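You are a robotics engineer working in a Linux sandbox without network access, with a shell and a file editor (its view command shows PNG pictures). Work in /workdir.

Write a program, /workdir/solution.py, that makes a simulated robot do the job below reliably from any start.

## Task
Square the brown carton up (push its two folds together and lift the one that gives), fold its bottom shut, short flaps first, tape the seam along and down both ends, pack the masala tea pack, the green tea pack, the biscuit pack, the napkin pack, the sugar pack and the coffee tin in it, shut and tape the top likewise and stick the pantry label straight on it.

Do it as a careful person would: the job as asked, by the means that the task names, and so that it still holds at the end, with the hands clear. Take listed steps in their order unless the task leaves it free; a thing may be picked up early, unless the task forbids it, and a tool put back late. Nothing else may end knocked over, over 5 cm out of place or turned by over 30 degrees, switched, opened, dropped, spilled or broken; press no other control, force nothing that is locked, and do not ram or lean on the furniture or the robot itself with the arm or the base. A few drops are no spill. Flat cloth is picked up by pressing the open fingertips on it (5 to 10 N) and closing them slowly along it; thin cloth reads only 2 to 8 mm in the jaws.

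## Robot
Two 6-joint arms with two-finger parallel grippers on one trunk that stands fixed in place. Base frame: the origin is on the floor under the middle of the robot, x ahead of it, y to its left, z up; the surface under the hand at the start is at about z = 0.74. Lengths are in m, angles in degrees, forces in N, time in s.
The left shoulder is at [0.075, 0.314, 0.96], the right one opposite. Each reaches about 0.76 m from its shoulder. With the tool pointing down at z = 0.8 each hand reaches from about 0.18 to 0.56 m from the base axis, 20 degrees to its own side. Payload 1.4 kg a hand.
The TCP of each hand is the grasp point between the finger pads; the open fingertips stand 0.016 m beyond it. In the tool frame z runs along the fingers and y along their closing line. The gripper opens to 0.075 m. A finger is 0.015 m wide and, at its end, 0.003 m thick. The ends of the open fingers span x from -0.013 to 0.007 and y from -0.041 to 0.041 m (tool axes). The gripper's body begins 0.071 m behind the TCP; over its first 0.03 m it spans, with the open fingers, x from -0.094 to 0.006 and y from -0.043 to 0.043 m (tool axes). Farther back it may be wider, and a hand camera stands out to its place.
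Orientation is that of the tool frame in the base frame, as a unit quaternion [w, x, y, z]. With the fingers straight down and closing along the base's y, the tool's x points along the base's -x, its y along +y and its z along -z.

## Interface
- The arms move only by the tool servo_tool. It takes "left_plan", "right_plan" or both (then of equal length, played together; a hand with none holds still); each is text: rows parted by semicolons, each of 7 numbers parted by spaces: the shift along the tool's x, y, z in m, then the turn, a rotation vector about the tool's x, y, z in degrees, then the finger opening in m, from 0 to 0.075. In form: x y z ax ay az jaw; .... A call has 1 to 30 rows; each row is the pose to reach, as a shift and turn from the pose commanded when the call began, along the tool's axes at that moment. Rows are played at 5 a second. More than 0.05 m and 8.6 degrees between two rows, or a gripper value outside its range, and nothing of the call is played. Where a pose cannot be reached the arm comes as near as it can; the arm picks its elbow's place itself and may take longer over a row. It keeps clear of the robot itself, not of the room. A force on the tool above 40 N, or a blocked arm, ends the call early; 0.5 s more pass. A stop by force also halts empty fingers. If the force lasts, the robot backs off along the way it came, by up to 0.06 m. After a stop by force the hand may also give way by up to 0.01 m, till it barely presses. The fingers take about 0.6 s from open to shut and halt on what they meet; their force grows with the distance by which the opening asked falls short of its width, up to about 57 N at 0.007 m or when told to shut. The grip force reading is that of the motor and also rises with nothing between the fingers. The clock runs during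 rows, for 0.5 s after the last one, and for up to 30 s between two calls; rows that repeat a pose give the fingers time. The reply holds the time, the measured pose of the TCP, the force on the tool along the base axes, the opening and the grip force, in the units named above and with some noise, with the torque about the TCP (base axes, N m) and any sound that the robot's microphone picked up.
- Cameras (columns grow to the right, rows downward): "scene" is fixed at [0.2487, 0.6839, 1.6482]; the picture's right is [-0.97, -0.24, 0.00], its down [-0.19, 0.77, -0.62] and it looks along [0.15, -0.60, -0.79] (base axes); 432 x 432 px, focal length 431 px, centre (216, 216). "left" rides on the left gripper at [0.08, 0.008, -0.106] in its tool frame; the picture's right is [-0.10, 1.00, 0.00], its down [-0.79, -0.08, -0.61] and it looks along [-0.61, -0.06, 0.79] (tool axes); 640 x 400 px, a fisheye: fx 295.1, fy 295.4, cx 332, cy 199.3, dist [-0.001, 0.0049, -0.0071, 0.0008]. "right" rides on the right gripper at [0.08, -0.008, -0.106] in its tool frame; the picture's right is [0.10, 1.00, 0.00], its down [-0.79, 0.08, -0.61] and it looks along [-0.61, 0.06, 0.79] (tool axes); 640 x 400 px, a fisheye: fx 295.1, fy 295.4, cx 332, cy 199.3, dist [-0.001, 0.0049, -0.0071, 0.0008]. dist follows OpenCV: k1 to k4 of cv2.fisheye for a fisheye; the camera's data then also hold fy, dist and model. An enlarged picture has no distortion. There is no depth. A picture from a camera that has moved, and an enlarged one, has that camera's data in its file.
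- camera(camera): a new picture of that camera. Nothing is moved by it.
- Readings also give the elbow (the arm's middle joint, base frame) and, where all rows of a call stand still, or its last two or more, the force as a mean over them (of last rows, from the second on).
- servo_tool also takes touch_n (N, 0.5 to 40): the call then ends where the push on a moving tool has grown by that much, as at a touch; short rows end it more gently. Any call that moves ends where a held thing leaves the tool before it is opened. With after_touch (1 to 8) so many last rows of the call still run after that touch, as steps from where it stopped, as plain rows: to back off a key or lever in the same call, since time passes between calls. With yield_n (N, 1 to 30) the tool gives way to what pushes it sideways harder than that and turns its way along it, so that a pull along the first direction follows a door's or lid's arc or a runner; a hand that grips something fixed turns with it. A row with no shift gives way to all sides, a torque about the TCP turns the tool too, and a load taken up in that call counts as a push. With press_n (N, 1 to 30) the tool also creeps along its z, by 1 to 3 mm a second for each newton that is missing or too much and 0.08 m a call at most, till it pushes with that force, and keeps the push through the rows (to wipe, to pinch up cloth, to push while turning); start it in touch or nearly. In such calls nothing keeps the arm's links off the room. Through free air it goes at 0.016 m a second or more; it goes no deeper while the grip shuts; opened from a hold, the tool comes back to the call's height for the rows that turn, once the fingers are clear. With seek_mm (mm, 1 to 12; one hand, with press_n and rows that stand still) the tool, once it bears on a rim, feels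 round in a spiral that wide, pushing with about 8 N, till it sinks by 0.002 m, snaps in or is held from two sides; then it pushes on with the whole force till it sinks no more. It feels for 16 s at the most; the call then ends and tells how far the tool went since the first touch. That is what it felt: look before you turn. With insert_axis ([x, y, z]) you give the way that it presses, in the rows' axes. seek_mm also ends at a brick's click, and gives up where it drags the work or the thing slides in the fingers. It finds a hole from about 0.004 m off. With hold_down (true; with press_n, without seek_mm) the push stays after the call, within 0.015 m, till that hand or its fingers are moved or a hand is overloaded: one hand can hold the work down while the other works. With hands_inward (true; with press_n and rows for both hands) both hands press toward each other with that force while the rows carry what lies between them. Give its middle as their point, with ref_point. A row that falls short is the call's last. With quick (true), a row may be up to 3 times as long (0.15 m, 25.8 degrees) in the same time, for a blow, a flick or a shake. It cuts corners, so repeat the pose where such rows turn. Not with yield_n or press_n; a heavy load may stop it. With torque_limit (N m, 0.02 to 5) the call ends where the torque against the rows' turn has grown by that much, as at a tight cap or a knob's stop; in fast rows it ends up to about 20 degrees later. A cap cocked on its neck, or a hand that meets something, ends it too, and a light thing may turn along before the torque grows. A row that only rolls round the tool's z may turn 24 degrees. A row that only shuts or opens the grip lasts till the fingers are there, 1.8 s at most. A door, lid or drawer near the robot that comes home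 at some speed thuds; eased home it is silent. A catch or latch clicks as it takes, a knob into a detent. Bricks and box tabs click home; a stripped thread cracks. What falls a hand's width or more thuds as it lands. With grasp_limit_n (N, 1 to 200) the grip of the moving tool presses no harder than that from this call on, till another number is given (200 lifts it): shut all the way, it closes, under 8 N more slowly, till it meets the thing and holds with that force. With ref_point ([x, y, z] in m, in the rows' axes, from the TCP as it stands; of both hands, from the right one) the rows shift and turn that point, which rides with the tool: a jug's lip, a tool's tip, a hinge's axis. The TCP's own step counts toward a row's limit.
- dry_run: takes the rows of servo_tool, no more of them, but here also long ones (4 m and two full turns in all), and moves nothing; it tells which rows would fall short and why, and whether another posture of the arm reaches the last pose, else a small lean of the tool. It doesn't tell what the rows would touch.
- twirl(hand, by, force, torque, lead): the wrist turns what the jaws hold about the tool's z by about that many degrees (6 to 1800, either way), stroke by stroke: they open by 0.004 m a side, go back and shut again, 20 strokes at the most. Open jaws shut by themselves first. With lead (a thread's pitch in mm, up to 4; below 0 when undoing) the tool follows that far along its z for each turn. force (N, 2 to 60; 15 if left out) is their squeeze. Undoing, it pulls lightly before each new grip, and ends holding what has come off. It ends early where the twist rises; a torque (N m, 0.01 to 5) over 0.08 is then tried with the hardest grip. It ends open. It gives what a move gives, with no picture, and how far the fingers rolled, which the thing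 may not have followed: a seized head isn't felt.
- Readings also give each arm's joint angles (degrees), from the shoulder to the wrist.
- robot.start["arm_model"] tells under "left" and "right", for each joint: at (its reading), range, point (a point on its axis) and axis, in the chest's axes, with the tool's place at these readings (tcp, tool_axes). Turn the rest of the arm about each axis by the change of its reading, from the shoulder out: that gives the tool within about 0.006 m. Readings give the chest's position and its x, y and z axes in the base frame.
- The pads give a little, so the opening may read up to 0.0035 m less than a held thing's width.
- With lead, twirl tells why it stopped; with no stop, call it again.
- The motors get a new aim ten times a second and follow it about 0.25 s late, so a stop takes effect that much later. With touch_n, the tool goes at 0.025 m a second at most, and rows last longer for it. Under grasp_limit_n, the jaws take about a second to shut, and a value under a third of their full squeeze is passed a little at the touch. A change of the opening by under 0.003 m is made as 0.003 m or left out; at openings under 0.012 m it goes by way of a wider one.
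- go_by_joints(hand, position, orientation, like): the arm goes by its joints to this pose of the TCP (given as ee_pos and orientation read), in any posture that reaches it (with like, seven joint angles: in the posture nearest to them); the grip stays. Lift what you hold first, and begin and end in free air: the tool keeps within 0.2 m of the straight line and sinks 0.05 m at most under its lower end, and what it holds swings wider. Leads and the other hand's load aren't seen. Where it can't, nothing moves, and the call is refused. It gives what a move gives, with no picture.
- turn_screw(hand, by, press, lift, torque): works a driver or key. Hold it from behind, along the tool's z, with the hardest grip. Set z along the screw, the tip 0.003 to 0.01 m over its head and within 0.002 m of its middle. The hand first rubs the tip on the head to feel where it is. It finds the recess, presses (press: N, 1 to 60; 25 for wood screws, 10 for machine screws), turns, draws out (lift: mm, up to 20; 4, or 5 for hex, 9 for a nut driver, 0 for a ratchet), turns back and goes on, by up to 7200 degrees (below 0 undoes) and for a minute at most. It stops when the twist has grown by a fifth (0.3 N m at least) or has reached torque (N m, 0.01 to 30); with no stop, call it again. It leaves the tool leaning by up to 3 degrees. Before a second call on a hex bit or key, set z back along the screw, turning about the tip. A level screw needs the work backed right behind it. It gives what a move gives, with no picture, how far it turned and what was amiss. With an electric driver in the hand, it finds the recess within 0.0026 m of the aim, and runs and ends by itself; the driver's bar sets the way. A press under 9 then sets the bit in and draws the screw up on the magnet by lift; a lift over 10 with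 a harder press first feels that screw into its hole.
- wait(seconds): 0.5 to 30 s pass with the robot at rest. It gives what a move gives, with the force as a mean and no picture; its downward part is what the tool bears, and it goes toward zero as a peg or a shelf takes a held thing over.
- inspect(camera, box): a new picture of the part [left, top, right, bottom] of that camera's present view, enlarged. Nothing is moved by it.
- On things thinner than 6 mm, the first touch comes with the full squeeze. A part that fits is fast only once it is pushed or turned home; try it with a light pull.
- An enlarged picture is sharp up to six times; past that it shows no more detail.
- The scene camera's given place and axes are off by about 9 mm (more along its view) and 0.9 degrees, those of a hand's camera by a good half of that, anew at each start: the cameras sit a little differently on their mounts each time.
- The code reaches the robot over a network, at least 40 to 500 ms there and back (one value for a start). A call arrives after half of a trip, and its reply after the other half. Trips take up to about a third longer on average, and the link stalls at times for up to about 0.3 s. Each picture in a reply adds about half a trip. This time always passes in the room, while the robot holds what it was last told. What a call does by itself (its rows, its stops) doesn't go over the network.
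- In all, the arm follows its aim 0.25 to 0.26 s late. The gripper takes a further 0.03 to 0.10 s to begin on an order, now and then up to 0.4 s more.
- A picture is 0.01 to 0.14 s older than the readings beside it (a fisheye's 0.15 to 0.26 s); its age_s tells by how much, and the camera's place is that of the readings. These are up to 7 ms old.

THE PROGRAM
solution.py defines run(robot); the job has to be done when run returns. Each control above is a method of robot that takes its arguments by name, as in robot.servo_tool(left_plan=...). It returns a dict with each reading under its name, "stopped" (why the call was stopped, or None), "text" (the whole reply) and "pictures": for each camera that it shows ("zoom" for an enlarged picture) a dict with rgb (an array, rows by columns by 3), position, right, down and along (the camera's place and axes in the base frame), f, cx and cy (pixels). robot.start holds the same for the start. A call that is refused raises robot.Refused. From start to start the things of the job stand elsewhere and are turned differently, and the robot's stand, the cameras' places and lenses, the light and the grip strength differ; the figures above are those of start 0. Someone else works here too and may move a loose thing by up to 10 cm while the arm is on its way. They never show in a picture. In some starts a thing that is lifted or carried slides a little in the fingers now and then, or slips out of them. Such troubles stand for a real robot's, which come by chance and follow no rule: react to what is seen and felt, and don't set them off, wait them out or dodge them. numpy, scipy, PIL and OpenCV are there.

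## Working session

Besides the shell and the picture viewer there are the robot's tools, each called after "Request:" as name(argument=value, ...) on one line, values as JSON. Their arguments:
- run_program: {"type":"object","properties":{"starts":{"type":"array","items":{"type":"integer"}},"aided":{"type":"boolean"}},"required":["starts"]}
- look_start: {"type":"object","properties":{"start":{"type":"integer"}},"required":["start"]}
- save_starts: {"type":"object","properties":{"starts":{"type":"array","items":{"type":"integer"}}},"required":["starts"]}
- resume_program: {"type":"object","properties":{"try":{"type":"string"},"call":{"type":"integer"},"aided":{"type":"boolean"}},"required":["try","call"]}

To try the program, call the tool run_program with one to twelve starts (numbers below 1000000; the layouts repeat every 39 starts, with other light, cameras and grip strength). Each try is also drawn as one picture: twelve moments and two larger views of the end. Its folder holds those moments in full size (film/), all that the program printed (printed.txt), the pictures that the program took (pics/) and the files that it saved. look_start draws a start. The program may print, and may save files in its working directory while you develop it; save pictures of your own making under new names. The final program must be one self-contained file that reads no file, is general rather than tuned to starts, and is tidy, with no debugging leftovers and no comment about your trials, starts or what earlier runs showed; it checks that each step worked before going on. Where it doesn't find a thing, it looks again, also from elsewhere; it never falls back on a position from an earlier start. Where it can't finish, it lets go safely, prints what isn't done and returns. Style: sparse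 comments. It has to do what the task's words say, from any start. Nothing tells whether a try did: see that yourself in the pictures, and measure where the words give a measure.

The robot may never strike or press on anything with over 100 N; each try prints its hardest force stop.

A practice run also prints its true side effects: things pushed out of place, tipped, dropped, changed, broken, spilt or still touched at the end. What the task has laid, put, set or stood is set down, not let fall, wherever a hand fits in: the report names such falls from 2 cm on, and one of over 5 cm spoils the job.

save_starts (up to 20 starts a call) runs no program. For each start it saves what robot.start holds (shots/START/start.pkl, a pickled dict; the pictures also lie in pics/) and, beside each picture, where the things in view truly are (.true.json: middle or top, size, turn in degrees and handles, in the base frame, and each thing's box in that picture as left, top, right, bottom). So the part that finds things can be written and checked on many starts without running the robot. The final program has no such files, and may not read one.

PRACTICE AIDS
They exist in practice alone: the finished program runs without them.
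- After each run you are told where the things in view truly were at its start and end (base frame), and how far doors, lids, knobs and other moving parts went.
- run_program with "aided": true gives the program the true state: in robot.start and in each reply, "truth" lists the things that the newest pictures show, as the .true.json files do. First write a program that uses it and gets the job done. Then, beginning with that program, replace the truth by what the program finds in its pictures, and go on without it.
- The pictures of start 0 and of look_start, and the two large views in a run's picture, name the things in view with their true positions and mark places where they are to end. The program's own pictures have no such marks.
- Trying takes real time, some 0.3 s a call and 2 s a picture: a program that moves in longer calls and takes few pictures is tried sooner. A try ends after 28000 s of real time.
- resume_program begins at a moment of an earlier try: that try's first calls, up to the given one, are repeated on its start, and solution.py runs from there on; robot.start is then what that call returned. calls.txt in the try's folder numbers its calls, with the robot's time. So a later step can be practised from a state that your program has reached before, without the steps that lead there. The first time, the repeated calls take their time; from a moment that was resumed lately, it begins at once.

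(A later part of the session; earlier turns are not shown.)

Request:
run_program(starts=[39,40,41,45,47,48,50,51,52,55,56,60], aided=true)

```text
start 39: the simulator could not run this start; take another

start 40: the program ran to its end; ended at 2150 s after 861 calls; force stops 1, the hardest at 40 N; side effects: none; picture: runs/104_start40/film.png
truly, at the start (base frame, m): brown carton middle [0.472, -0.022, 0.742], turned -91.0 degrees; masala tea pack middle [0.377, 0.191, 0.76], turned 21.0 degrees; brown carton inside top [0.428, -0.021, 0.828], turned -91.0 degrees; green tea pack middle [0.52, 0.388, 0.76], turned 103.0 degrees; biscuit pack middle [0.589, 0.201, 0.755], turned -115.0 degrees; napkin pack middle [0.385, 0.294, 0.753], turned -133.0 degrees; sugar pack middle [0.664, -0.095, 0.757], turned 129.0 degrees; coffee tin middle [0.691, 0.03, 0.76], turned 93.0 degrees; pantry label middle [0.82, -0.234, 0.815], turned -96.0 degrees; brown carton back bottom flap middle [0.376, -0.19, 0.752], turned to 0.0 degrees (shut 90.0, open 0.0); brown carton front bottom flap middle [0.378, -0.02, 0.742], turned to 0.0 degrees (shut 90.0, open 0.0); brown carton left bottom flap middle [0.383, 0.02, 0.749], turned to 0.0 degrees (shut 90.0, open 0.0); brown carton back wall middle [0.469, -0.192, 0.752], turned to 178.0 degrees (shut 90.0, open 0.0); brown carton left wall middle [0.473, 0.018, 0.749], turned to 2.0 degrees (shut 90.0, open 0.0); brown carton back top flap middle [0.563, -0.193, 0.752], turned to 0.0 degrees (shut 90.0, open 0.0); brown carton front top flap middle [0.566, -0.023, 0.742], turned to 0.0 degrees (shut 90.0, open 0.0)
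truly, at the end (base frame, m): brown carton middle [0.276, -0.1, 0.792], turned 113.0 degrees; green tea pack middle [0.339, -0.158, 0.767], turned -66.0 degrees; biscuit pack middle [0.39, -0.138, 0.762], turned -69.0 degrees; napkin pack middle [0.397, -0.015, 0.759], turned 111.0 degrees; sugar pack middle [0.288, -0.065, 0.763], turned 113.0 degrees; coffee tin middle [0.353, -0.053, 0.764], turned 127.0 degrees; pantry label middle [0.82, -0.234, 0.815], turned -96.0 degrees; brown carton back wall middle [0.436, -0.032, 0.792], turned to 90.1 degrees (shut 90.0, open 0.0); brown carton back top flap middle [0.422, -0.038, 0.883], turned to 21.3 degrees (shut 90.0, open 0.0); brown carton back bottom flap middle [0.396, -0.049, 0.742], turned to 90.0 degrees (shut 90.0, open 0.0); brown carton left top flap middle [0.389, -0.143, 0.844], turned to 83.8 degrees (shut 90.0, open 0.0); brown carton left wall middle [0.406, -0.183, 0.792], turned to 89.9 degrees (shut 90.0, open 0.0); brown carton right top flap middle [0.323, 0.011, 0.843], turned to 85.5 degrees (shut 90.0, open 0.0); brown carton front bottom flap middle [0.316, -0.083, 0.742], turned to 90.0 degrees (shut 90.0, open 0.0); brown carton right wall middle [0.307, 0.051, 0.792], turned to 89.9 degrees (shut 90.0, open 0.0); brown carton right bottom flap middle [0.323, 0.011, 0.745], turned to 89.7 degrees (shut 90.0, open 0.0)
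truly, parts that move: brown carton back bottom flap turns from 90 (shut) to 0 (open) degrees: 0 at the start, -12.6 to 90.3 on the way, 90 at the end; brown carton front bottom flap turns from 90 (shut) to 0 (open) degrees: 0 at the start, 0 to 90.3 on the way, 90 at the end; brown carton left bottom flap turns from 90 (shut) to 0 (open) degrees: 0 at the start, 0 to 147.5 on the way, 89.7 at the end; brown carton back wall turns from 90 (shut) to 0 (open) degrees: 178 at the start, 45 to 178 on the way, 90.1 at the end; brown carton left wall turns from 90 (shut) to 0 (open) degrees: 2 at the start, 2 to 135 on the way, 89.9 at the end; brown carton back top flap turns from 90 (shut) to 0 (open) degrees: 0 at the start, -6.5 to 46.1 on the way, 21.3 at the end; brown carton front top flap turns from 90 (shut) to 0 (open) degrees: 0 at the start, -0.3 to 46.8 on the way, 23.7 at the end; brown carton left top flap turns from 90 (shut) to 0 (open) degrees: 0 at the start, 0 to 119.7 on the way, 83.8 at the end
FAILED top Failed('no free way for the right hand')

start 41: the program ran to its end; ended at 2713 s after 1051 calls; force stops 0; side effects: none; picture: runs/104_start41/film.png
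truly, at the start (base frame, m): brown carton middle [0.333, -0.12, 0.742], turned -90.0 degrees; masala tea pack middle [0.4, 0.268, 0.76], turned 179.0 degrees; brown carton inside top [0.288, -0.12, 0.828], turned -90.0 degrees; green tea pack middle [0.278, 0.098, 0.76], turned -132.0 degrees; biscuit pack middle [0.559, -0.114, 0.755], turned -177.0 degrees; napkin pack middle [0.523, -0.012, 0.753], turned -11.0 degrees; sugar pack middle [0.257, 0.245, 0.757], turned 11.0 degrees; coffee tin middle [0.545, 0.195, 0.76], turned 119.0 degrees; pantry label middle [0.583, -0.345, 0.815], turned -90.0 degrees; brown carton left bottom flap middle [0.243, -0.08, 0.749], turned to 0.0 degrees (shut 90.0, open 0.0); brown carton left wall middle [0.333, -0.08, 0.749], turned to 2.0 degrees (shut 90.0, open 0.0); brown carton front bottom flap middle [0.239, -0.12, 0.742], turned to 0.0 degrees (shut 90.0, open 0.0); brown carton back bottom flap middle [0.239, -0.29, 0.752], turned to 0.0 degrees (shut 90.0, open 0.0); brown carton back wall middle [0.333, -0.29, 0.752], turned to 178.0 degrees (shut 90.0, open 0.0); brown carton left top flap middle [0.423, -0.08, 0.749], turned to 0.0 degrees (shut 90.0, open 0.0); brown carton front top flap middle [0.427, -0.12, 0.742], turned to 0.0 degrees (shut 90.0, open 0.0)
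truly, at the end (base frame, m): brown carton middle [0.452, -0.021, 0.792], turned -85.0 degrees; pantry label middle [0.384, -0.16, 0.844], turned 55.0 degrees; red tape gun middle [0.351, -0.551, 0.769], turned 9.0 degrees; fuse carrier middle [0.243, 0.7, 0.765], turned 180.0 degrees; parts board middle [0.243, 0.7, 0.757], turned -90.0 degrees; cover plate middle [0.403, 0.695, 0.753], turned -90.0 degrees; brown carton right wall middle [0.376, -0.155, 0.792], turned to 90.2 degrees (shut 90.0, open 0.0); brown carton right top flap middle [0.373, -0.112, 0.839], turned to 90.0 degrees (shut 90.0, open 0.0); label feeder middle [0.609, -0.345, 0.777], turned -90.0 degrees; brown carton left wall middle [0.354, 0.098, 0.792], turned to 90.2 degrees (shut 90.0, open 0.0); brown carton right bottom flap middle [0.373, -0.112, 0.745], turned to 89.7 degrees (shut 90.0, open 0.0); brown carton left top flap middle [0.358, 0.055, 0.839], turned to 90.0 degrees (shut 90.0, open 0.0)
truly, parts that move: brown carton left bottom flap turns from 90 (shut) to 0 (open) degrees: 0 at the start, 0 to 148.6 on the way, 89.7 at the end; brown carton left wall turns from 90 (shut) to 0 (open) degrees: 2 at the start, 2 to 135 on the way, 90.2 at the end; brown carton front bottom flap turns from 90 (shut) to 0 (open) degrees: 0 at the start, 0 to 90.3 on the way, 90 at the end; brown carton back bottom flap turns from 90 (shut) to 0 (open) degrees: 0 at the start, -13.9 to 90.3 on the way, 90 at the end; brown carton back wall turns from 90 (shut) to 0 (open) degrees: 178 at the start, 45 to 178 on the way, 89.8 at the end; brown carton left top flap turns from 90 (shut) to 0 (open) degrees: 0 at the start, 0 to 123.9 on the way, 90 at the end; brown carton front top flap turns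 from 90 (shut) to 0 (open) degrees: 0 at the start, -0.3 to 90.3 on the way, 90.3 at the end; brown carton back top flap turns from 90 (shut) to 0 (open) degrees: 0 at the start, -9.6 to 90.3 on the way, 90.1 at the end
FAILED label Failed('the label was not found')

start 45: the program ran to its end; ended at 2428 s after 1047 calls; force stops 0; side effects: none; picture: runs/104_start45/film.png
truly, at the start (base frame, m): brown carton middle [0.435, 0.0, 0.742], turned -90.0 degrees; masala tea pack middle [0.312, 0.215, 0.76], turned -169.0 degrees; brown carton inside top [0.39, 0.0, 0.828], turned -90.0 degrees; green tea pack middle [0.532, 0.419, 0.76], turned 170.0 degrees; biscuit pack middle [0.438, 0.223, 0.755], turned 65.0 degrees; napkin pack middle [0.435, 0.353, 0.753], turned 75.0 degrees; sugar pack middle [0.662, 0.322, 0.757], turned 121.0 degrees; coffee tin middle [0.56, 0.298, 0.76], turned 160.0 degrees; pantry label middle [0.681, -0.267, 0.815], turned -101.0 degrees; brown carton front bottom flap middle [0.341, 0.0, 0.742], turned to 0.0 degrees (shut 90.0, open 0.0); brown carton left bottom flap middle [0.345, 0.04, 0.749], turned to 0.0 degrees (shut 90.0, open 0.0); brown carton back bottom flap middle [0.341, -0.17, 0.752], turned to 0.0 degrees (shut 90.0, open 0.0); brown carton left wall middle [0.435, 0.04, 0.749], turned to 2.0 degrees (shut 90.0, open 0.0); brown carton back wall middle [0.435, -0.17, 0.752], turned to 178.0 degrees (shut 90.0, open 0.0); brown carton front top flap middle [0.529, 0.0, 0.742], turned to 0.0 degrees (shut 90.0, open 0.0); brown carton left top flap middle [0.525, 0.04, 0.749], turned to 0.0 degrees (shut 90.0, open 0.0)
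truly, at the end (base frame, m): brown carton middle [0.279, -0.046, 0.792], turned 96.0 degrees; masala tea pack middle [0.435, -0.116, 0.767], turned -84.0 degrees; napkin pack middle [0.42, -0.004, 0.759], turned -86.0 degrees; pantry label middle [0.681, -0.267, 0.815], turned -101.0 degrees; red tape gun middle [0.492, -0.323, 0.785], turned 48.0 degrees; brown carton left wall middle [0.378, -0.166, 0.792], turned to 90.9 degrees (shut 90.0, open 0.0); brown carton left top flap middle [0.375, -0.123, 0.84], turned to 88.2 degrees (shut 90.0, open 0.0); brown carton right wall middle [0.353, 0.087, 0.792], turned to 90.9 degrees (shut 90.0, open 0.0); brown carton right top flap middle [0.357, 0.044, 0.84], turned to 88.2 degrees (shut 90.0, open 0.0); brown carton left bottom flap middle [0.375, -0.122, 0.745], turned to 89.7 degrees (shut 90.0, open 0.0); brown carton front top flap middle [0.314, -0.043, 0.869], turned to 53.3 degrees (shut 90.0, open 0.0)
truly, parts that move: brown carton front bottom flap turns from 90 (shut) to 0 (open) degrees: 0 at the start, -2.2 to 90.3 on the way, 90 at the end; brown carton left bottom flap turns from 90 (shut) to 0 (open) degrees: 0 at the start, 0 to 147.8 on the way, 89.7 at the end; brown carton back bottom flap turns from 90 (shut) to 0 (open) degrees: 0 at the start, -12.9 to 90.3 on the way, 90 at the end; brown carton left wall turns from 90 (shut) to 0 (open) degrees: 2 at the start, 2 to 135 on the way, 90.9 at the end; brown carton back wall turns from 90 (shut) to 0 (open) degrees: 178 at the start, 45 to 178 on the way, 89.1 at the end; brown carton front top flap turns from 90 (shut) to 0 (open) degrees: 0 at the start, 0 to 90.3 on the way, 53.3 at the end; brown carton left top flap turns from 90 (shut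) to 0 (open) degrees: 0 at the start, 0 to 126.2 on the way, 88.2 at the end; brown carton back top flap turns from 90 (shut) to 0 (open) degrees: 0 at the start, -7.6 to 90.3 on the way, 53.1 at the end
FAILED strip3 Failed('the tape gun could not be turned')

start 47: the program ran to its end; ended at 2599 s after 1028 calls; force stops 1, the hardest at 40 N; side effects: none; picture: runs/104_start47/film.png
truly, at the start (base frame, m): brown carton middle [0.418, -0.108, 0.742], turned -82.0 degrees; masala tea pack middle [0.334, 0.351, 0.76], turned 179.0 degrees; brown carton inside top [0.374, -0.114, 0.828], turned -82.0 degrees; green tea pack middle [0.563, 0.257, 0.76], turned -108.0 degrees; biscuit pack middle [0.436, 0.093, 0.755], turned 24.0 degrees; napkin pack middle [0.435, 0.201, 0.753], turned -33.0 degrees; sugar pack middle [0.658, 0.12, 0.757], turned 50.0 degrees; coffee tin middle [0.292, 0.161, 0.76], turned 18.0 degrees; pantry label middle [0.758, -0.265, 0.815], turned -76.0 degrees; brown carton left bottom flap middle [0.324, -0.081, 0.749], turned to 0.0 degrees (shut 90.0, open 0.0); brown carton front bottom flap middle [0.325, -0.121, 0.742], turned to 0.0 degrees (shut 90.0, open 0.0); brown carton left wall middle [0.413, -0.068, 0.749], turned to 2.0 degrees (shut 90.0, open 0.0); brown carton back bottom flap middle [0.349, -0.29, 0.752], turned to 0.0 degrees (shut 90.0, open 0.0); brown carton left top flap middle [0.502, -0.056, 0.749], turned to 0.0 degrees (shut 90.0, open 0.0); brown carton front top flap middle [0.511, -0.095, 0.742], turned to 0.0 degrees (shut 90.0, open 0.0); brown carton back wall middle [0.442, -0.276, 0.752], turned to 178.0 degrees (shut 90.0, open 0.0)
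truly, at the end (base frame, m): brown carton middle [0.455, -0.031, 0.792], turned -87.0 degrees; pantry label middle [0.413, -0.04, 0.845], turned 4.0 degrees; brown carton right wall middle [0.375, -0.161, 0.792], turned to 90.5 degrees (shut 90.0, open 0.0); fuse carrier middle [0.343, 0.75, 0.765], turned 180.0 degrees; red tape gun middle [0.579, -0.459, 0.769], turned 0.0 degrees; brown carton right top flap middle [0.373, -0.118, 0.839], turned to 89.9 degrees (shut 90.0, open 0.0); parts board middle [0.343, 0.75, 0.757], turned -90.0 degrees; brown carton left wall middle [0.361, 0.092, 0.792], turned to 90.5 degrees (shut 90.0, open 0.0); cover plate middle [0.503, 0.745, 0.753], turned -90.0 degrees; brown carton right bottom flap middle [0.373, -0.118, 0.745], turned to 89.7 degrees (shut 90.0, open 0.0); brown carton left top flap middle [0.363, 0.049, 0.839], turned to 89.9 degrees (shut 90.0, open 0.0)
truly, parts that move: brown carton left bottom flap turns from 90 (shut) to 0 (open) degrees: 0 at the start, 0 to 149.1 on the way, 89.7 at the end; brown carton front bottom flap turns from 90 (shut) to 0 (open) degrees: 0 at the start, 0 to 90.3 on the way, 90 at the end; brown carton left wall turns from 90 (shut) to 0 (open) degrees: 2 at the start, 2 to 106.1 on the way, 90.5 at the end; brown carton back bottom flap turns from 90 (shut) to 0 (open) degrees: 0 at the start, -14 to 90.3 on the way, 90 at the end; brown carton left top flap turns from 90 (shut) to 0 (open) degrees: 0 at the start, 0 to 121.7 on the way, 89.9 at the end; brown carton front top flap turns from 90 (shut) to 0 (open) degrees: 0 at the start, -0.5 to 90.3 on the way, 90.2 at the end; brown carton back wall turns from 90 (shut) to 0 (open) degrees: 178 at the start, 45 to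 178 on the way, 89.5 at the end; brown carton right bottom flap turns from 90 (shut) to 0 (open) degrees: -0 at the start, -0 to 145.5 on the way, 89.7 at the end
ok end

start 48: the simulator could not run this start; take another

start 50: the program ran to its end; ended at 2732 s after 990 calls; force stops 0; side effects: none; picture: runs/104_start50/film.png
truly, at the start (base frame, m): brown carton middle [0.435, -0.064, 0.742], turned -98.0 degrees; masala tea pack middle [0.378, 0.163, 0.76], turned -174.0 degrees; brown carton inside top [0.391, -0.058, 0.828], turned -98.0 degrees; green tea pack middle [0.338, 0.254, 0.76], turned 90.0 degrees; biscuit pack middle [0.541, 0.187, 0.755], turned -149.0 degrees; napkin pack middle [0.436, 0.326, 0.753], turned -118.0 degrees; sugar pack middle [0.593, 0.292, 0.757], turned 30.0 degrees; coffee tin middle [0.648, 0.158, 0.76], turned 36.0 degrees; pantry label middle [0.701, -0.228, 0.815], turned -87.0 degrees; brown carton front bottom flap middle [0.342, -0.051, 0.742], turned to 0.0 degrees (shut 90.0, open 0.0); brown carton left bottom flap middle [0.352, -0.012, 0.749], turned to 0.0 degrees (shut 90.0, open 0.0); brown carton back bottom flap middle [0.32, -0.22, 0.752], turned to 0.0 degrees (shut 90.0, open 0.0); brown carton left wall middle [0.441, -0.024, 0.749], turned to 2.0 degrees (shut 90.0, open 0.0); brown carton back wall middle [0.413, -0.232, 0.752], turned to 178.0 degrees (shut 90.0, open 0.0); brown carton left top flap middle [0.53, -0.036, 0.749], turned to 0.0 degrees (shut 90.0, open 0.0); brown carton front top flap middle [0.528, -0.076, 0.742], turned to 0.0 degrees (shut 90.0, open 0.0)
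truly, at the end (base frame, m): brown carton middle [0.461, -0.024, 0.792], turned -85.0 degrees; pantry label middle [0.42, -0.041, 0.845], turned 6.0 degrees; red tape gun middle [0.497, -0.467, 0.769], turned -6.0 degrees; brown carton right wall middle [0.385, -0.158, 0.792], turned to 90.3 degrees (shut 90.0, open 0.0); brown carton right top flap middle [0.382, -0.115, 0.839], turned to 89.9 degrees (shut 90.0, open 0.0); fuse carrier middle [0.343, 0.8, 0.765], turned 180.0 degrees; parts board middle [0.343, 0.8, 0.757], turned -90.0 degrees; brown carton left wall middle [0.363, 0.095, 0.792], turned to 90.3 degrees (shut 90.0, open 0.0); brown carton right bottom flap middle [0.382, -0.115, 0.745], turned to 89.7 degrees (shut 90.0, open 0.0); brown carton left top flap middle [0.367, 0.052, 0.839], turned to 89.9 degrees (shut 90.0, open 0.0)
truly, parts that move: brown carton front bottom flap turns from 90 (shut) to 0 (open) degrees: 0 at the start, -0.9 to 90.3 on the way, 90 at the end; brown carton left bottom flap turns from 90 (shut) to 0 (open) degrees: 0 at the start, 0 to 149.5 on the way, 89.7 at the end; brown carton back bottom flap turns from 90 (shut) to 0 (open) degrees: 0 at the start, -13 to 90.3 on the way, 90 at the end; brown carton left wall turns from 90 (shut) to 0 (open) degrees: 2 at the start, 2 to 135 on the way, 90.3 at the end; brown carton back wall turns from 90 (shut) to 0 (open) degrees: 178 at the start, 45 to 178 on the way, 89.7 at the end; brown carton left top flap turns from 90 (shut) to 0 (open) degrees: 0 at the start, -0.4 to 122.1 on the way, 89.9 at the end; brown carton front top flap turns from 90 (shut) to 0 (open) degrees: 0 at the start, -0.1 to 90.3 on the way, 90.2 at the end; brown carton back top flap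 turns from 90 (shut) to 0 (open) degrees: 0 at the start, -11.1 to 90.3 on the way, 89.8 at the end
ok end

start 51: the program did not end by itself; ended at 118 s after 73 calls; force stops 0; side effects: none; picture: runs/104_start51/film.png
truly, at the start (base frame, m): brown carton middle [0.442, -0.033, 0.742], turned -90.0 degrees; masala tea pack middle [0.581, 0.172, 0.76], turned -20.0 degrees; brown carton inside top [0.397, -0.034, 0.828], turned -90.0 degrees; green tea pack middle [0.514, 0.313, 0.76], turned -167.0 degrees; biscuit pack middle [0.449, 0.175, 0.755], turned 110.0 degrees; napkin pack middle [0.376, 0.38, 0.753], turned -74.0 degrees; sugar pack middle [0.645, 0.051, 0.757], turned -71.0 degrees; coffee tin middle [0.522, 0.407, 0.76], turned 108.0 degrees; pantry label middle [0.647, -0.272, 0.815], turned -83.0 degrees; brown carton front bottom flap middle [0.348, -0.034, 0.742], turned to 0.0 degrees (shut 90.0, open 0.0); brown carton back bottom flap middle [0.349, -0.204, 0.752], turned to 0.0 degrees (shut 90.0, open 0.0); brown carton left bottom flap middle [0.351, 0.006, 0.749], turned to 0.0 degrees (shut 90.0, open 0.0); brown carton left wall middle [0.441, 0.007, 0.749], turned to 2.0 degrees (shut 90.0, open 0.0); brown carton right bottom flap middle [0.353, -0.244, 0.745], turned to -0.0 degrees (shut 90.0, open 0.0); brown carton back wall middle [0.443, -0.203, 0.752], turned to 178.0 degrees (shut 90.0, open 0.0); brown carton right wall middle [0.443, -0.243, 0.745], turned to 2.0 degrees (shut 90.0, open 0.0)
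truly, at the end (base frame, m): brown carton middle [0.442, -0.033, 0.742], turned -90.0 degrees; masala tea pack middle [0.581, 0.172, 0.76], turned -20.0 degrees; brown carton inside top [0.397, -0.034, 0.828], turned -90.0 degrees; green tea pack middle [0.514, 0.313, 0.76], turned -167.0 degrees; biscuit pack middle [0.449, 0.175, 0.755], turned 110.0 degrees; napkin pack middle [0.376, 0.38, 0.753], turned -74.0 degrees; sugar pack middle [0.645, 0.051, 0.757], turned -71.0 degrees; coffee tin middle [0.522, 0.407, 0.76], turned 108.0 degrees; pantry label middle [0.647, -0.272, 0.815], turned -83.0 degrees; brown carton left bottom flap middle [0.351, 0.006, 0.749], turned to 0.0 degrees (shut 90.0, open 0.0); brown carton left wall middle [0.441, 0.007, 0.749], turned to 2.0 degrees (shut 90.0, open 0.0); brown carton front bottom flap middle [0.348, -0.034, 0.742], turned to 0.0 degrees (shut 90.0, open 0.0); brown carton left top flap middle [0.531, 0.008, 0.749], turned to 0.0 degrees (shut 90.0, open 0.0); brown carton front top flap middle [0.535, -0.032, 0.742], turned to 0.0 degrees (shut 90.0, open 0.0); brown carton back bottom flap middle [0.349, -0.204, 0.752], turned to 0.0 degrees (shut 90.0, open 0.0); brown carton back wall middle [0.443, -0.203, 0.752], turned to 178.0 degrees (shut 90.0, open 0.0)
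truly, parts that move: brown carton front bottom flap turns from 90 (shut) to 0 (open) degrees: 0 at the start, 0 to 0 on the way, 0 at the end; brown carton back bottom flap turns from 90 (shut) to 0 (open) degrees: 0 at the start, 0 to 0 on the way, 0 at the end; brown carton left bottom flap turns from 90 (shut) to 0 (open) degrees: 0 at the start, 0 to 0 on the way, 0 at the end; brown carton left wall turns from 90 (shut) to 0 (open) degrees: 2 at the start, 2 to 2 on the way, 2 at the end; brown carton right bottom flap turns from 90 (shut) to 0 (open) degrees: -0 at the start, -0 to -0 on the way, -0 at the end; brown carton back wall turns from 90 (shut) to 0 (open) degrees: 178 at the start, 178 to 178 on the way, 178 at the end; brown carton right wall turns from 90 (shut) to 0 (open) degrees: 2 at the start, 2 to 2 on the way, 2 at the end; brown carton right top flap turns from 90 (shut) to 0 (open) degrees: -0 at the start, -0 to -0 on the way, -0 at the end

start 52: the simulator could not run this start; take another

start 55: the program ran to its end; ended at 2831 s after 1116 calls; force stops 0; side effects: none; picture: runs/104_start55/film.png
truly, at the start (base frame, m): brown carton middle [0.441, -0.103, 0.742], turned -68.0 degrees; masala tea pack middle [0.487, 0.119, 0.76], turned 18.0 degrees; brown carton inside top [0.399, -0.12, 0.828], turned -68.0 degrees; green tea pack middle [0.468, 0.336, 0.76], turned -132.0 degrees; biscuit pack middle [0.639, -0.062, 0.755], turned 135.0 degrees; napkin pack middle [0.35, 0.173, 0.753], turned -71.0 degrees; sugar pack middle [0.611, 0.214, 0.757], turned 65.0 degrees; coffee tin middle [0.612, 0.074, 0.76], turned -30.0 degrees; pantry label middle [0.71, -0.305, 0.815], turned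 -93.0 degrees; brown carton front bottom flap middle [0.354, -0.139, 0.742], turned to 0.0 degrees (shut 90.0, open 0.0); brown carton left bottom flap middle [0.342, -0.101, 0.749], turned to 0.0 degrees (shut 90.0, open 0.0); brown carton back bottom flap middle [0.419, -0.296, 0.752], turned to 0.0 degrees (shut 90.0, open 0.0); brown carton left wall middle [0.425, -0.066, 0.749], turned to 2.0 degrees (shut 90.0, open 0.0); brown carton back wall middle [0.505, -0.26, 0.752], turned to 178.0 degrees (shut 90.0, open 0.0); brown carton front top flap middle [0.527, -0.068, 0.742], turned to 0.0 degrees (shut 90.0, open 0.0); brown carton left top flap middle [0.508, -0.032, 0.749], turned to 0.0 degrees (shut 90.0, open 0.0)
truly, at the end (base frame, m): brown carton middle [0.464, -0.027, 0.792], turned -87.0 degrees; pantry label middle [0.425, -0.041, 0.845], turned 3.0 degrees; red tape gun middle [0.469, -0.534, 0.769], turned 11.0 degrees; brown carton right wall middle [0.383, -0.157, 0.792], turned to 91.0 degrees (shut 90.0, open 0.0); brown carton right top flap middle [0.382, -0.113, 0.839], turned to 90.1 degrees (shut 90.0, open 0.0); brown carton left wall middle [0.371, 0.097, 0.792], turned to 91.0 degrees (shut 90.0, open 0.0); brown carton right bottom flap middle [0.382, -0.113, 0.745], turned to 89.7 degrees (shut 90.0, open 0.0); brown carton left top flap middle [0.372, 0.054, 0.839], turned to 89.9 degrees (shut 90.0, open 0.0)
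truly, parts that move: brown carton front bottom flap turns from 90 (shut) to 0 (open) degrees: 0 at the start, -2.8 to 90.3 on the way, 90 at the end; brown carton left bottom flap turns from 90 (shut) to 0 (open) degrees: 0 at the start, 0 to 149.6 on the way, 89.7 at the end; brown carton back bottom flap turns from 90 (shut) to 0 (open) degrees: 0 at the start, -13.6 to 90.3 on the way, 90 at the end; brown carton left wall turns from 90 (shut) to 0 (open) degrees: 2 at the start, 2 to 135 on the way, 91 at the end; brown carton back wall turns from 90 (shut) to 0 (open) degrees: 178 at the start, 45 to 178 on the way, 89 at the end; brown carton front top flap turns from 90 (shut) to 0 (open) degrees: 0 at the start, -0.2 to 90.3 on the way, 90.2 at the end; brown carton left top flap turns from 90 (shut) to 0 (open) degrees: 0 at the start, 0 to 119 on the way, 89.9 at the end; brown carton back top flap turns from 90 (shut) to 0 (open) degrees: 0 at the start, -10.1 to 90.3 on the way, 90 at the end
ok end

start 56: the program ran to its end; ended at 2223 s after 904 calls; force stops 1, the hardest at 40 N; side effects: none; picture: runs/104_start56/film.png
truly, at the start (base frame, m): brown carton middle [0.483, -0.12, 0.742], turned -90.0 degrees; masala tea pack middle [0.335, 0.069, 0.76], turned -130.0 degrees; brown carton inside top [0.438, -0.12, 0.828], turned -90.0 degrees; green tea pack middle [0.342, 0.235, 0.76], turned 76.0 degrees; biscuit pack middle [0.671, 0.259, 0.755], turned 13.0 degrees; napkin pack middle [0.525, 0.204, 0.753], turned 17.0 degrees; sugar pack middle [0.645, 0.032, 0.757], turned 2.0 degrees; coffee tin middle [0.717, 0.179, 0.76], turned 111.0 degrees; pantry label middle [0.733, -0.345, 0.815], turned -90.0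 degrees; brown carton front bottom flap middle [0.389, -0.12, 0.742], turned to 0.0 degrees (shut 90.0, open 0.0); brown carton left bottom flap middle [0.393, -0.08, 0.749], turned to 0.0 degrees (shut 90.0, open 0.0); brown carton back bottom flap middle [0.389, -0.29, 0.752], turned to 0.0 degrees (shut 90.0, open 0.0); brown carton left wall middle [0.483, -0.08, 0.749], turned to 2.0 degrees (shut 90.0, open 0.0); fuse carrier middle [0.393, 0.7, 0.765], turned 180.0 degrees; brown carton back wall middle [0.483, -0.29, 0.752], turned to 178.0 degrees (shut 90.0, open 0.0); parts board middle [0.393, 0.7, 0.757], turned -90.0 degrees
truly, at the end (base frame, m): brown carton middle [0.3, -0.047, 0.792], turned 90.0 degrees; masala tea pack middle [0.45, -0.126, 0.767], turned -89.0 degrees; napkin pack middle [0.447, -0.014, 0.759], turned 91.0 degrees; pantry label middle [0.733, -0.345, 0.815], turned -90.0 degrees; brown carton right top flap middle [0.386, 0.067, 0.88], turned to 20.3 degrees (shut 90.0, open 0.0); brown carton left top flap middle [0.388, -0.153, 0.878], turned to 25.2 degrees (shut 90.0, open 0.0); brown carton front top flap middle [0.301, -0.047, 0.886], turned to 1.0 degrees (shut 90.0, open 0.0); brown carton left wall middle [0.388, -0.172, 0.792], turned to 89.1 degrees (shut 90.0, open 0.0); brown carton right wall middle [0.386, 0.082, 0.792], turned to 89.1 degrees (shut 90.0, open 0.0); brown carton back top flap middle [0.474, -0.043, 0.886], turned to -0.4 degrees (shut 90.0, open 0.0); brown carton right bottom flap middle [0.387, 0.039, 0.746], turned to 89.7 degrees (shut 90.0, open 0.0); brown carton back wall middle [0.474, -0.043, 0.793], turned to 90.9 degrees (shut 90.0, open 0.0)
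truly, parts that move: brown carton front bottom flap turns from 90 (shut) to 0 (open) degrees: 0 at the start, 0 to 90.3 on the way, 90 at the end; brown carton left bottom flap turns from 90 (shut) to 0 (open) degrees: 0 at the start, 0 to 150 on the way, 89.7 at the end; brown carton back bottom flap turns from 90 (shut) to 0 (open) degrees: 0 at the start, -13.3 to 90.3 on the way, 90 at the end; brown carton left wall turns from 90 (shut) to 0 (open) degrees: 2 at the start, 2 to 135 on the way, 89.1 at the end; brown carton back wall turns from 90 (shut) to 0 (open) degrees: 178 at the start, 45 to 178 on the way, 90.9 at the end; brown carton back top flap turns from 90 (shut) to 0 (open) degrees: 0 at the start, -9.1 to 2.1 on the way, -0.4 at the end; brown carton left top flap turns from 90 (shut) to 0 (open) degrees: 0 at the start, 0 to 47.2 on the way, 25.2 at the end; brown carton front top flap turns from 90 (shut) to 0 (open) degrees: 0 at the start, 0 to 2.4 on the way, 1 at the end
FAILED tshort Failed('the right flap could not be creased')

start 60: the program ran to its end; ended at 1238 s after 542 calls; force stops 13, the hardest at 40 N; side effects: none; picture: runs/104_start60/film.png
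truly, at the start (base frame, m): brown carton middle [0.457, -0.212, 0.742], turned -92.0 degrees; masala tea pack middle [0.457, 0.15, 0.76], turned 36.0 degrees; brown carton inside top [0.413, -0.211, 0.828], turned -92.0 degrees; green tea pack middle [0.484, 0.031, 0.76], turned 11.0 degrees; biscuit pack middle [0.349, 0.233, 0.755], turned 85.0 degrees; napkin pack middle [0.491, 0.259, 0.753], turned 49.0 degrees; sugar pack middle [0.696, -0.09, 0.757], turned -169.0 degrees; coffee tin middle [0.589, 0.049, 0.76], turned -126.0 degrees; pantry label middle [0.701, -0.411, 0.815], turned -73.0 degrees; brown carton front bottom flap middle [0.363, -0.209, 0.742], turned to 0.0 degrees (shut 90.0, open 0.0); brown carton left bottom flap middle [0.369, -0.169, 0.749], turned to 0.0 degrees (shut 90.0, open 0.0); brown carton back bottom flap middle [0.358, -0.379, 0.752], turned to 0.0 degrees (shut 90.0, open 0.0); brown carton left wall middle [0.459, -0.172, 0.749], turned to 2.0 degrees (shut 90.0, open 0.0); brown carton right bottom flap middle [0.36, -0.419, 0.745], turned to -0.0 degrees (shut 90.0, open 0.0); brown carton back wall middle [0.451, -0.382, 0.752], turned to 178.0 degrees (shut 90.0, open 0.0); brown carton right wall middle [0.45, -0.422, 0.745], turned to 2.0 degrees (shut 90.0, open 0.0)
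truly, at the end (base frame, m): brown carton middle [0.34, -0.052, 0.876], turned -81.0 degrees; masala tea pack middle [0.599, 0.224, 0.76], turned -1.0 degrees; green tea pack middle [0.646, 0.146, 0.76], turned -3.0 degrees; biscuit pack middle [0.349, 0.233, 0.755], turned 85.0 degrees; napkin pack middle [0.491, 0.259, 0.753], turned 49.0 degrees; sugar pack middle [0.605, 0.304, 0.757], turned -1.0 degrees; coffee tin middle [0.424, 0.197, 0.76], turned -69.0 degrees; pantry label middle [0.701, -0.411, 0.815], turned -73.0 degrees; red tape gun middle [0.58, -0.641, 0.769], turned 21.0 degrees; brown carton left bottom flap middle [0.414, 0.043, 0.923], turned to 90.0 degrees (shut 90.0, open 0.0); brown carton left wall middle [0.408, 0.086, 0.876], turned to 89.4 degrees (shut 90.0, open 0.0); brown carton front bottom flap middle [0.375, -0.047, 0.953], turned to 53.4 degrees (shut 90.0, open 0.0); brown carton back bottom flap middle [0.478, -0.033, 0.953], turned to 53.4 degrees (shut 90.0, open 0.0); brown carton left top flap middle [0.408, 0.085, 0.787], turned to 1.0 degrees (shut 90.0, open 0.0); brown carton right bottom flap middle [0.439, -0.122, 0.924], turned to 89.6 degrees (shut 90.0, open 0.0); brown carton back wall middle [0.512, -0.028, 0.876], turned to 90.6 degrees (shut 90.0, open 0.0)
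truly, parts that move: brown carton front bottom flap turns from 90 (shut) to 0 (open) degrees: 0 at the start, -4.2 to 90.3 on the way, 53.4 at the end; brown carton left bottom flap turns from 90 (shut) to 0 (open) degrees: 0 at the start, 0 to 147.9 on the way, 90 at the end; brown carton back bottom flap turns from 90 (shut) to 0 (open) degrees: 0 at the start, -13.6 to 90.3 on the way, 53.4 at the end; brown carton left wall turns from 90 (shut) to 0 (open) degrees: 2 at the start, 2 to 103.7 on the way, 89.4 at the end; brown carton right bottom flap turns from 90 (shut) to 0 (open) degrees: -0 at the start, -0 to 147.1 on the way, 89.6 at the end; brown carton back wall turns from 90 (shut) to 0 (open) degrees: 178 at the start, 45 to 178 on the way, 90.6 at the end; brown carton right wall turns from 90 (shut) to 0 (open) degrees: 2 at the start, 2 to 135 on the way, 89.4 at the end; brown carton right top flap turns from 90 (shut) to 0 (open) degrees: -0 at the start, -0 to -0 on the way, 0 at the end
FAILED strip1 Failed('the tape gun could not be turned')
```

```bash
cd /workdir; free -g | head -2; ls runs | grep ^104; tail -3 runs/104_start51/printed.txt | cut -c1-200; tail -2 runs/104_start51/log.txt | cut -c1-200; for s in 40 41 45 47 50 55 56 60; do echo "== $s"; grep -E "^\[.*call" runs/104_start$s/log.txt | awk '{printf "%s %s %s; ", $1,$3,$4}'; echo; grep -E "^(STOP|Trying|\[\()" runs/104_start$s/log.txt | cut -c1-230 | head -8; done
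```

```text
               total        used        free      shared  buff/cache   available
Mem:               3           0           2           0           0           3
104_start39
104_start40
104_start41
104_start45
104_start47
104_start48
104_start50
104_start51
104_start52
104_start55
104_start56
104_start60
== 40
[stock 98 t=206; [room 233 t=484; [square 261 t=573; [stands 274 t=615; [bshort 314 t=746; [flaps 357 t=890; [strip1 431 t=1075; [half 478 t=1221; [strip2 533 t=1353; [side 543 t=1384; [upright 555 t=1419; [packed 777 t=1913; [tshort 842 t=2099; 
STOP c853 ['fold_long', 'fold_pair', 'crease_flap'] stopped in row 2 (left hand): the force on the tool passed its limit at 40 N (the readings are from after the stop); the commanded pose is now the measured one [[34, 29, 93, 41, 
Trying again to fold the long top flaps: no free way for the right hand.
[('see_carton', 'scene.sight = look_round(rig, scene) if wider else overview('), ('overview', 'rig.travel(hand, vantage(rig, hand, points, scene.boxes()), '), ('travel', "raise Failed(f'no free way for the {hand} hand')")] Failed(
== 41
[stock 104 t=210; [room 207 t=407; [square 235 t=496; [stands 248 t=538; [bshort 288 t=665; [flaps 330 t=810; [strip1 394 t=982; [half 442 t=1138; [strip2 497 t=1284; [side 516 t=1337; [upright 529 t=1380; [packed 739 t=1860; [tshort 804 t=2050; [top 832 t=2145; [strip3 887 t=2279; [half2 925 t=2409; [strip4 987 t=2558; [gun 997 t=2578; 
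STOP c889 ['squeeze_along', 'meet', 'travel'] stopped in row 8 (right hand): the arm was blocked (forearm on something outside); the commanded pose is now the measured one [[-1, 59, 78, 80, 50, -2]]
STOP c970 ['tape_once', 'put_gun', 'travel'] stopped in row 24 (right hand): the held thing left the tool; the commanded pose is now the measured one [[-62, 29, 113, 33, 64, 99]]
Trying again to stick the label on: the label was not found.
Trying again to stick the label on: the label was not found.
[('attempt', 'return step(rig, scene)'), ('stick_label', "scene.label = scene.sure('label', find_label(look_round(rig,"), ('sure', "raise Failed(f'the {name} was not found')")] Failed('the label was not found')
== 45
[stock 98 t=138; [room 174 t=303; [square 262 t=483; [stands 274 t=517; [bshort 315 t=635; [flaps 358 t=772; [strip1 431 t=937; [half 469 t=1051; [strip2 522 t=1176; [side 532 t=1205; [upright 545 t=1242; [packed 774 t=1746; [tshort 841 t=1934; [top 871 t=2026; 
Trying again to tape the top from one end: the tape gun was held up.
Trying again to tape the top from one end: the tape gun could not be turned.
[('tape_once', 'take_gun(rig, scene)'), ('take_gun', 'slide_gun(rig, scene, plan_gun_rest(rig, scene))'), ('slide_gun', "raise Failed('the tape gun could not be turned')")] Failed('the tape gun could not be turned')
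== 47
[stock 95 t=149; [room 196 t=367; [square 224 t=450; [stands 237 t=490; [bshort 278 t=612; [flaps 320 t=744; [strip1 393 t=928; [half 430 t=1042; [strip2 484 t=1179; [side 494 t=1211; [upright 506 t=1247; [packed 732 t=1758; [tshort 799 t=1958; [top 828 t=2048; [strip3 892 t=2209; [half2 931 t=2336; [strip4 983 t=2466; [gun 993 t=2483; [label 1025 t=2590; [end 1028 t=2599; 
STOP c897 ['bring', 'shove', 'squeeze_along'] stopped in row 5 (left hand): the force on the tool passed its limit at 40 N (the readings are from after the stop); the commanded pose is now the measured one [[15, 85, 24, 86, 47, -4
== 50
[stock 97 t=213; [room 181 t=388; [square 209 t=477; [stands 221 t=516; [bshort 262 t=655; [flaps 303 t=797; [strip1 374 t=985; [half 411 t=1116; [strip2 465 t=1261; [side 475 t=1294; [upright 488 t=1336; [packed 704 t=1863; [tshort 769 t=2071; [top 798 t=2172; [strip3 851 t=2312; [half2 891 t=2446; [strip4 946 t=2591; [gun 956 t=2611; [label 987 t=2723; [end 990 t=2732; 
== 55
[stock 97 t=201; [room 241 t=488; [square 268 t=571; [stands 281 t=609; [bshort 321 t=737; [flaps 363 t=884; [strip1 440 t=1068; [half 479 t=1186; [strip2 538 t=1325; [side 548 t=1355; [upright 561 t=1391; [packed 800 t=1962; [tshort 868 t=2160; [top 915 t=2291; [strip3 972 t=2425; [half2 1011 t=2557; [strip4 1067 t=2689; [gun 1079 t=2709; [label 1113 t=2822; [end 1116 t=2831; 
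STOP c119 ['attempt', 'make_room', 'slide_sheet'] left hand out of reach, : row 1 (row 1: the arm would meet the other arm; short by 0.01 m and 0.0 degrees) [[47, 43, 85, 31, 90, 0]]
STOP c120 ['make_room', 'slide_sheet', 'touch'] left hand out of reach, : row 1 (row 1: the arm would meet the other arm; short by 0.004 m and 0.0 degrees) [[47, 44, 85, 31, 90, 0]]
== 56
[stock 95 t=201; [room 181 t=365; [square 209 t=451; [stands 222 t=491; [bshort 262 t=619; [flaps 304 t=767; [strip1 382 t=964; [half 420 t=1093; [strip2 476 t=1232; [side 495 t=1285; [upright 507 t=1319; [packed 751 t=1861; 
STOP c712 ['restage', 'w', 'pick'] stopped in row 3 (left hand): the force on the tool passed its limit at 40 N (the readings are from after the stop); the commanded pose is now the measured one [[9, 61, 77, 4, 87, -4]]
Trying again to fold the short top flaps: the right flap could not be creased.
Trying again to fold the short top flaps: the right flap could not be creased.
[('attempt', 'return step(rig, scene)'), ('fold_top_short', "fold_pair(rig, scene, {'left': ('left', DOUBLED), 'right': ("), ('fold_pair', "raise Failed(f'the {jobs[hand][0]} flap could not be creased")] Failed('the right flap cou
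== 60
[stock 94 t=190; [room 249 t=475; [square 277 t=556; [stands 291 t=597; [bshort 333 t=720; [flaps 386 t=884; 
STOP c407 ['w', 'grasp_gun', 'travel'] stopped in row 4 (right hand): the force on the tool passed its limit at 40 N (the readings are from after the stop); the commanded pose is now the measured one [[-40, 80, 24, 82, 75, -49]]
STOP c420 ['slide_gun', 'w', 'grasp_gun'] stopped in row 1 (right hand): the force on the tool passed its limit at 40 N (the readings are from after the stop); the commanded pose is now the measured one [[-41, 51, 82, 33, 69, -57]
STOP c436 ['slide_gun', 'w', 'grasp_gun'] stopped in row 1 (right hand): the force on the tool passed its limit at 40 N (the readings are from after the stop); the commanded pose is now the measured one [[-41, 51, 83, 34, 70, -57]
Trying again to tape the bottom from one end: the tape gun could not be turned.
STOP c463 ['w', 'grasp_gun', 'travel'] stopped in row 4 (right hand): the force on the tool passed its limit at 40 N (the readings are from after the stop); the commanded pose is now the measured one [[-40, 79, 26, 82, 73, -57]]
STOP c468 ['slide_gun', 'w', 'grasp_gun'] stopped in row 1 (right hand): the force on the tool passed its limit at 40 N (the readings are from after the stop); the commanded pose is now the measured one [[-41, 51, 82, 34, 70, -57]
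STOP c492 ['slide_gun', 'w', 'grasp_gun'] stopped in row 1 (right hand): the force on the tool passed its limit at 40 N (the readings are from after the stop); the commanded pose is now the measured one [[-41, 51, 82, 34, 70, -56]
Trying again to tape the bottom from one end: the tape gun could not be turned.tail: cannot open 'runs/104_start51/log.txt' for reading: No such file or directory
```

```bash
cd /workdir && awk '/flaps call/{f=1} f' runs/104_start60/log.txt | cut -c1-200 | head -16; awk '$1>=396 && $1<=424' runs/104_start60/trace.txt | cut -c1-90; head -2 runs/104_start60/log.txt | cut -c1-250; ls runs/104_start60/pics | awk -F_ '$1>=0' | head -0; grep -E "^(39[6-9]|40[0-9]) " runs/104_start60/calls.txt | tr '\n' ';'; cat tools/pics.py
```

```text
[flaps call 386 t=884 real 1077]
t915 c397 see_carton q0.94 at [0.425, -0.027, 0.876] yaw 9.9 err [-2, 13, 0] 1.3 skew 0.0/-0.6 [53, 54, 87, 87] bb=53 fb=53 lb=90 rb=90 
t938 c405 grasp_gun False w 0.0596 gun [0.615, -0.602, 0.769] 12 err [4, 16] -8.0 
STOP c407 ['w', 'grasp_gun', 'travel'] stopped in row 4 (right hand): the force on the tool passed its limit at 40 N (the readings are from after the stop); the commanded pose is now the measured one 
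t955 c413 grasp_gun False w 0.0601 gun [0.617, -0.599, 0.769] 21 err [6, 20] 0.8 
STOP c420 ['slide_gun', 'w', 'grasp_gun'] stopped in row 1 (right hand): the force on the tool passed its limit at 40 N (the readings are from after the stop); the commanded pose is now the measured o
t971 c421 grasp_gun False w 0.0599 gun [0.617, -0.604, 0.769] 20 err [7, 14] 0.2 
t989 c429 grasp_gun False w 0.0603 gun [0.617, -0.604, 0.769] 20 err [5, 15] 0.2 
STOP c436 ['slide_gun', 'w', 'grasp_gun'] stopped in row 1 (right hand): the force on the tool passed its limit at 40 N (the readings are from after the stop); the commanded pose is now the measured o
t1002 c436 grasp_gun True w 0.02 gun [0.618, -0.604, 0.769] 20 err [7, 14] -0.2 stopped in row 1 (right hand): the force on the tool passed 
Trying again to tape the bottom from one end: the tape gun could not be turned.
t1038 c453 see_carton q0.94 at [0.425, -0.031, 0.876] yaw 10.2 err [-1, 8, 0] 1.7 skew 0.0/-0.6 [53, 54, 87, 87] bb=53 fb=53 lb=90 rb=90 
t1062 c461 grasp_gun False w 0.0602 gun [0.62, -0.606, 0.769] 19 err [8, 12] -0.9 
STOP c463 ['w', 'grasp_gun', 'travel'] stopped in row 4 (right hand): the force on the tool passed its limit at 40 N (the readings are from after the stop); the commanded pose is now the measured one 
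STOP c468 ['slide_gun', 'w', 'grasp_gun'] stopped in row 1 (right hand): the force on the tool passed its limit at 40 N (the readings are from after the stop); the commanded pose is now the measured o
t1077 c469 grasp_gun False w 0.0596 gun [0.618, -0.606, 0.769] 19 err [7, 13] -0.6 
398 t923 grasp_gun>travel r[471,-605,798]F[4,-5,-2]w75 M [0.426, -0.039, 0.876] rv [-6, 90
399 t925 grasp_gun>travel r[464,-611,794]F[-1,1,1]w75 M [0.426, -0.039, 0.876] rv [-6, 90,
401 t928 slide_gun>grasp_gun r[446,-605,763]F[-1,3,4]w59 M [0.426, -0.039, 0.876] rv [-6, 
402 t930 grasp_gun>settle r[444,-602,763]F[3,-2,7]w59 M [0.426, -0.039, 0.876] rv [-6, 90,
403 t932 slide_gun>grasp_gun r[441,-600,756]F[-5,0,26]w59 M [0.426, -0.039, 0.876] rv [-6,
404 t934 slide_gun>grasp_gun r[441,-594,754]F[-5,5,24]w0 M [0.426, -0.039, 0.876] rv [-6, 
405 t938 slide_gun>grasp_gun r[453,-615,784]F[3,-3,-2]w60 M [0.426, -0.039, 0.876] rv [-6,
406 t940 grasp_gun>travel r[454,-616,790]F[-1,1,0]w75 M [0.426, -0.039, 0.876] rv [-6, 90,
407 t942 grasp_gun>travel r[437,-600,768]F[-2,2,0]w75 M [0.426, -0.039, 0.876] rv [-6, 90,
409 t944 slide_gun>grasp_gun r[435,-603,764]F[-7,6,5]w60 M [0.426, -0.039, 0.876] rv [-6, 
410 t948 grasp_gun>settle r[433,-600,764]F[-2,-1,7]w60 M [0.426, -0.039, 0.876] rv [-6, 90
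411 t949 slide_gun>grasp_gun r[430,-599,756]F[-5,0,26]w60 M [0.426, -0.039, 0.876] rv [-6,
412 t951 slide_gun>grasp_gun r[428,-589,754]F[-7,4,26]w0 M [0.426, -0.039, 0.876] rv [-6, 
413 t955 slide_gun>grasp_gun r[451,-609,781]F[4,-3,-2]w60 M [0.426, -0.039, 0.876] rv [-6,
414 t957 grasp_gun>travel r[453,-609,789]F[-2,2,-1]w75 M [0.426, -0.039, 0.876] rv [-6, 90
415 t960 grasp_gun>travel r[451,-609,782]F[0,0,-2]w75 M [0.426, -0.039, 0.876] rv [-6, 90,
417 t962 slide_gun>grasp_gun r[446,-607,764]F[1,0,4]w59 M [0.426, -0.039, 0.876] rv [-6, 9
418 t965 grasp_gun>settle r[443,-604,763]F[1,-1,7]w60 M [0.426, -0.039, 0.876] rv [-6, 90,
419 t967 slide_gun>grasp_gun r[440,-602,756]F[-4,0,24]w60 M [0.426, -0.039, 0.876] rv [-6,
420 t968 slide_gun>grasp_gun r[438,-592,758]F[2,-3,2]w10 M [0.426, -0.039, 0.876] rv [-6, 
421 t971 slide_gun>grasp_gun r[451,-612,781]F[4,-4,-2]w60 M [0.426, -0.039, 0.876] rv [-6,
422 t974 grasp_gun>travel r[451,-611,784]F[-2,1,1]w75 M [0.426, -0.039, 0.876] rv [-6, 90,
423 t976 grasp_gun>travel r[452,-614,785]F[-1,2,2]w75 M [0.426, -0.039, 0.876] rv [-6, 90,
label [2, 13] -0.3 | gun [5, 12] -2.5 | sheet [-3, 7] 1.9 | mas [-5, 13] 1.2 | gre [-1, 12] 0.1 | bis [-13, 13] 2.1 | cof [-4, 12] 0.0 | sug [1, 15] 1.3 | nap [-8, 12] -0.0
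[stock call 94 t=190 real 642]
396 915.7 s camera;397 916.0 s camera;398 923.1 s servo_tool;399 924.9 s servo_tool;400 925.1 s camera;401 927.7 s servo_tool;402 930.3 s servo_tool;403 931.9 s servo_tool;404 933.9 s servo_tool;405 937.6 s servo_tool;406 940.1 s servo_tool;407 941.6 s servo_tool;408 942.0 s camera;409 944.5 s servo_tool;# pics.py run first last cols w : montage of a run's pictures
exec(open('/workdir/tools/lib.py').read())
d=sorted(glob.glob(f'/workdir/runs/{sys.argv[1]}*'))[-1]; pat=sys.argv[2]; n=int(sys.argv[3]); cols=int(sys.argv[4]); w=int(sys.argv[5])
import re
fs=[f for f in sorted(glob.glob(d+'/pics/*.png'),key=lambda f:int(os.path.basename(f).split('_')[0])) if re.search(pat,f)][-n:]
ims=[]
for f in fs:
    im=Image.open(f).convert('RGB'); im.thumbnail((w,w*3//4)); a=np.zeros((w*3//4,w,3),np.uint8); a[:im.size[1],:im.size[0]]=im; ims.append(a)
print([os.path.basename(f) for f in fs]); save(grid(ims,cols))
```

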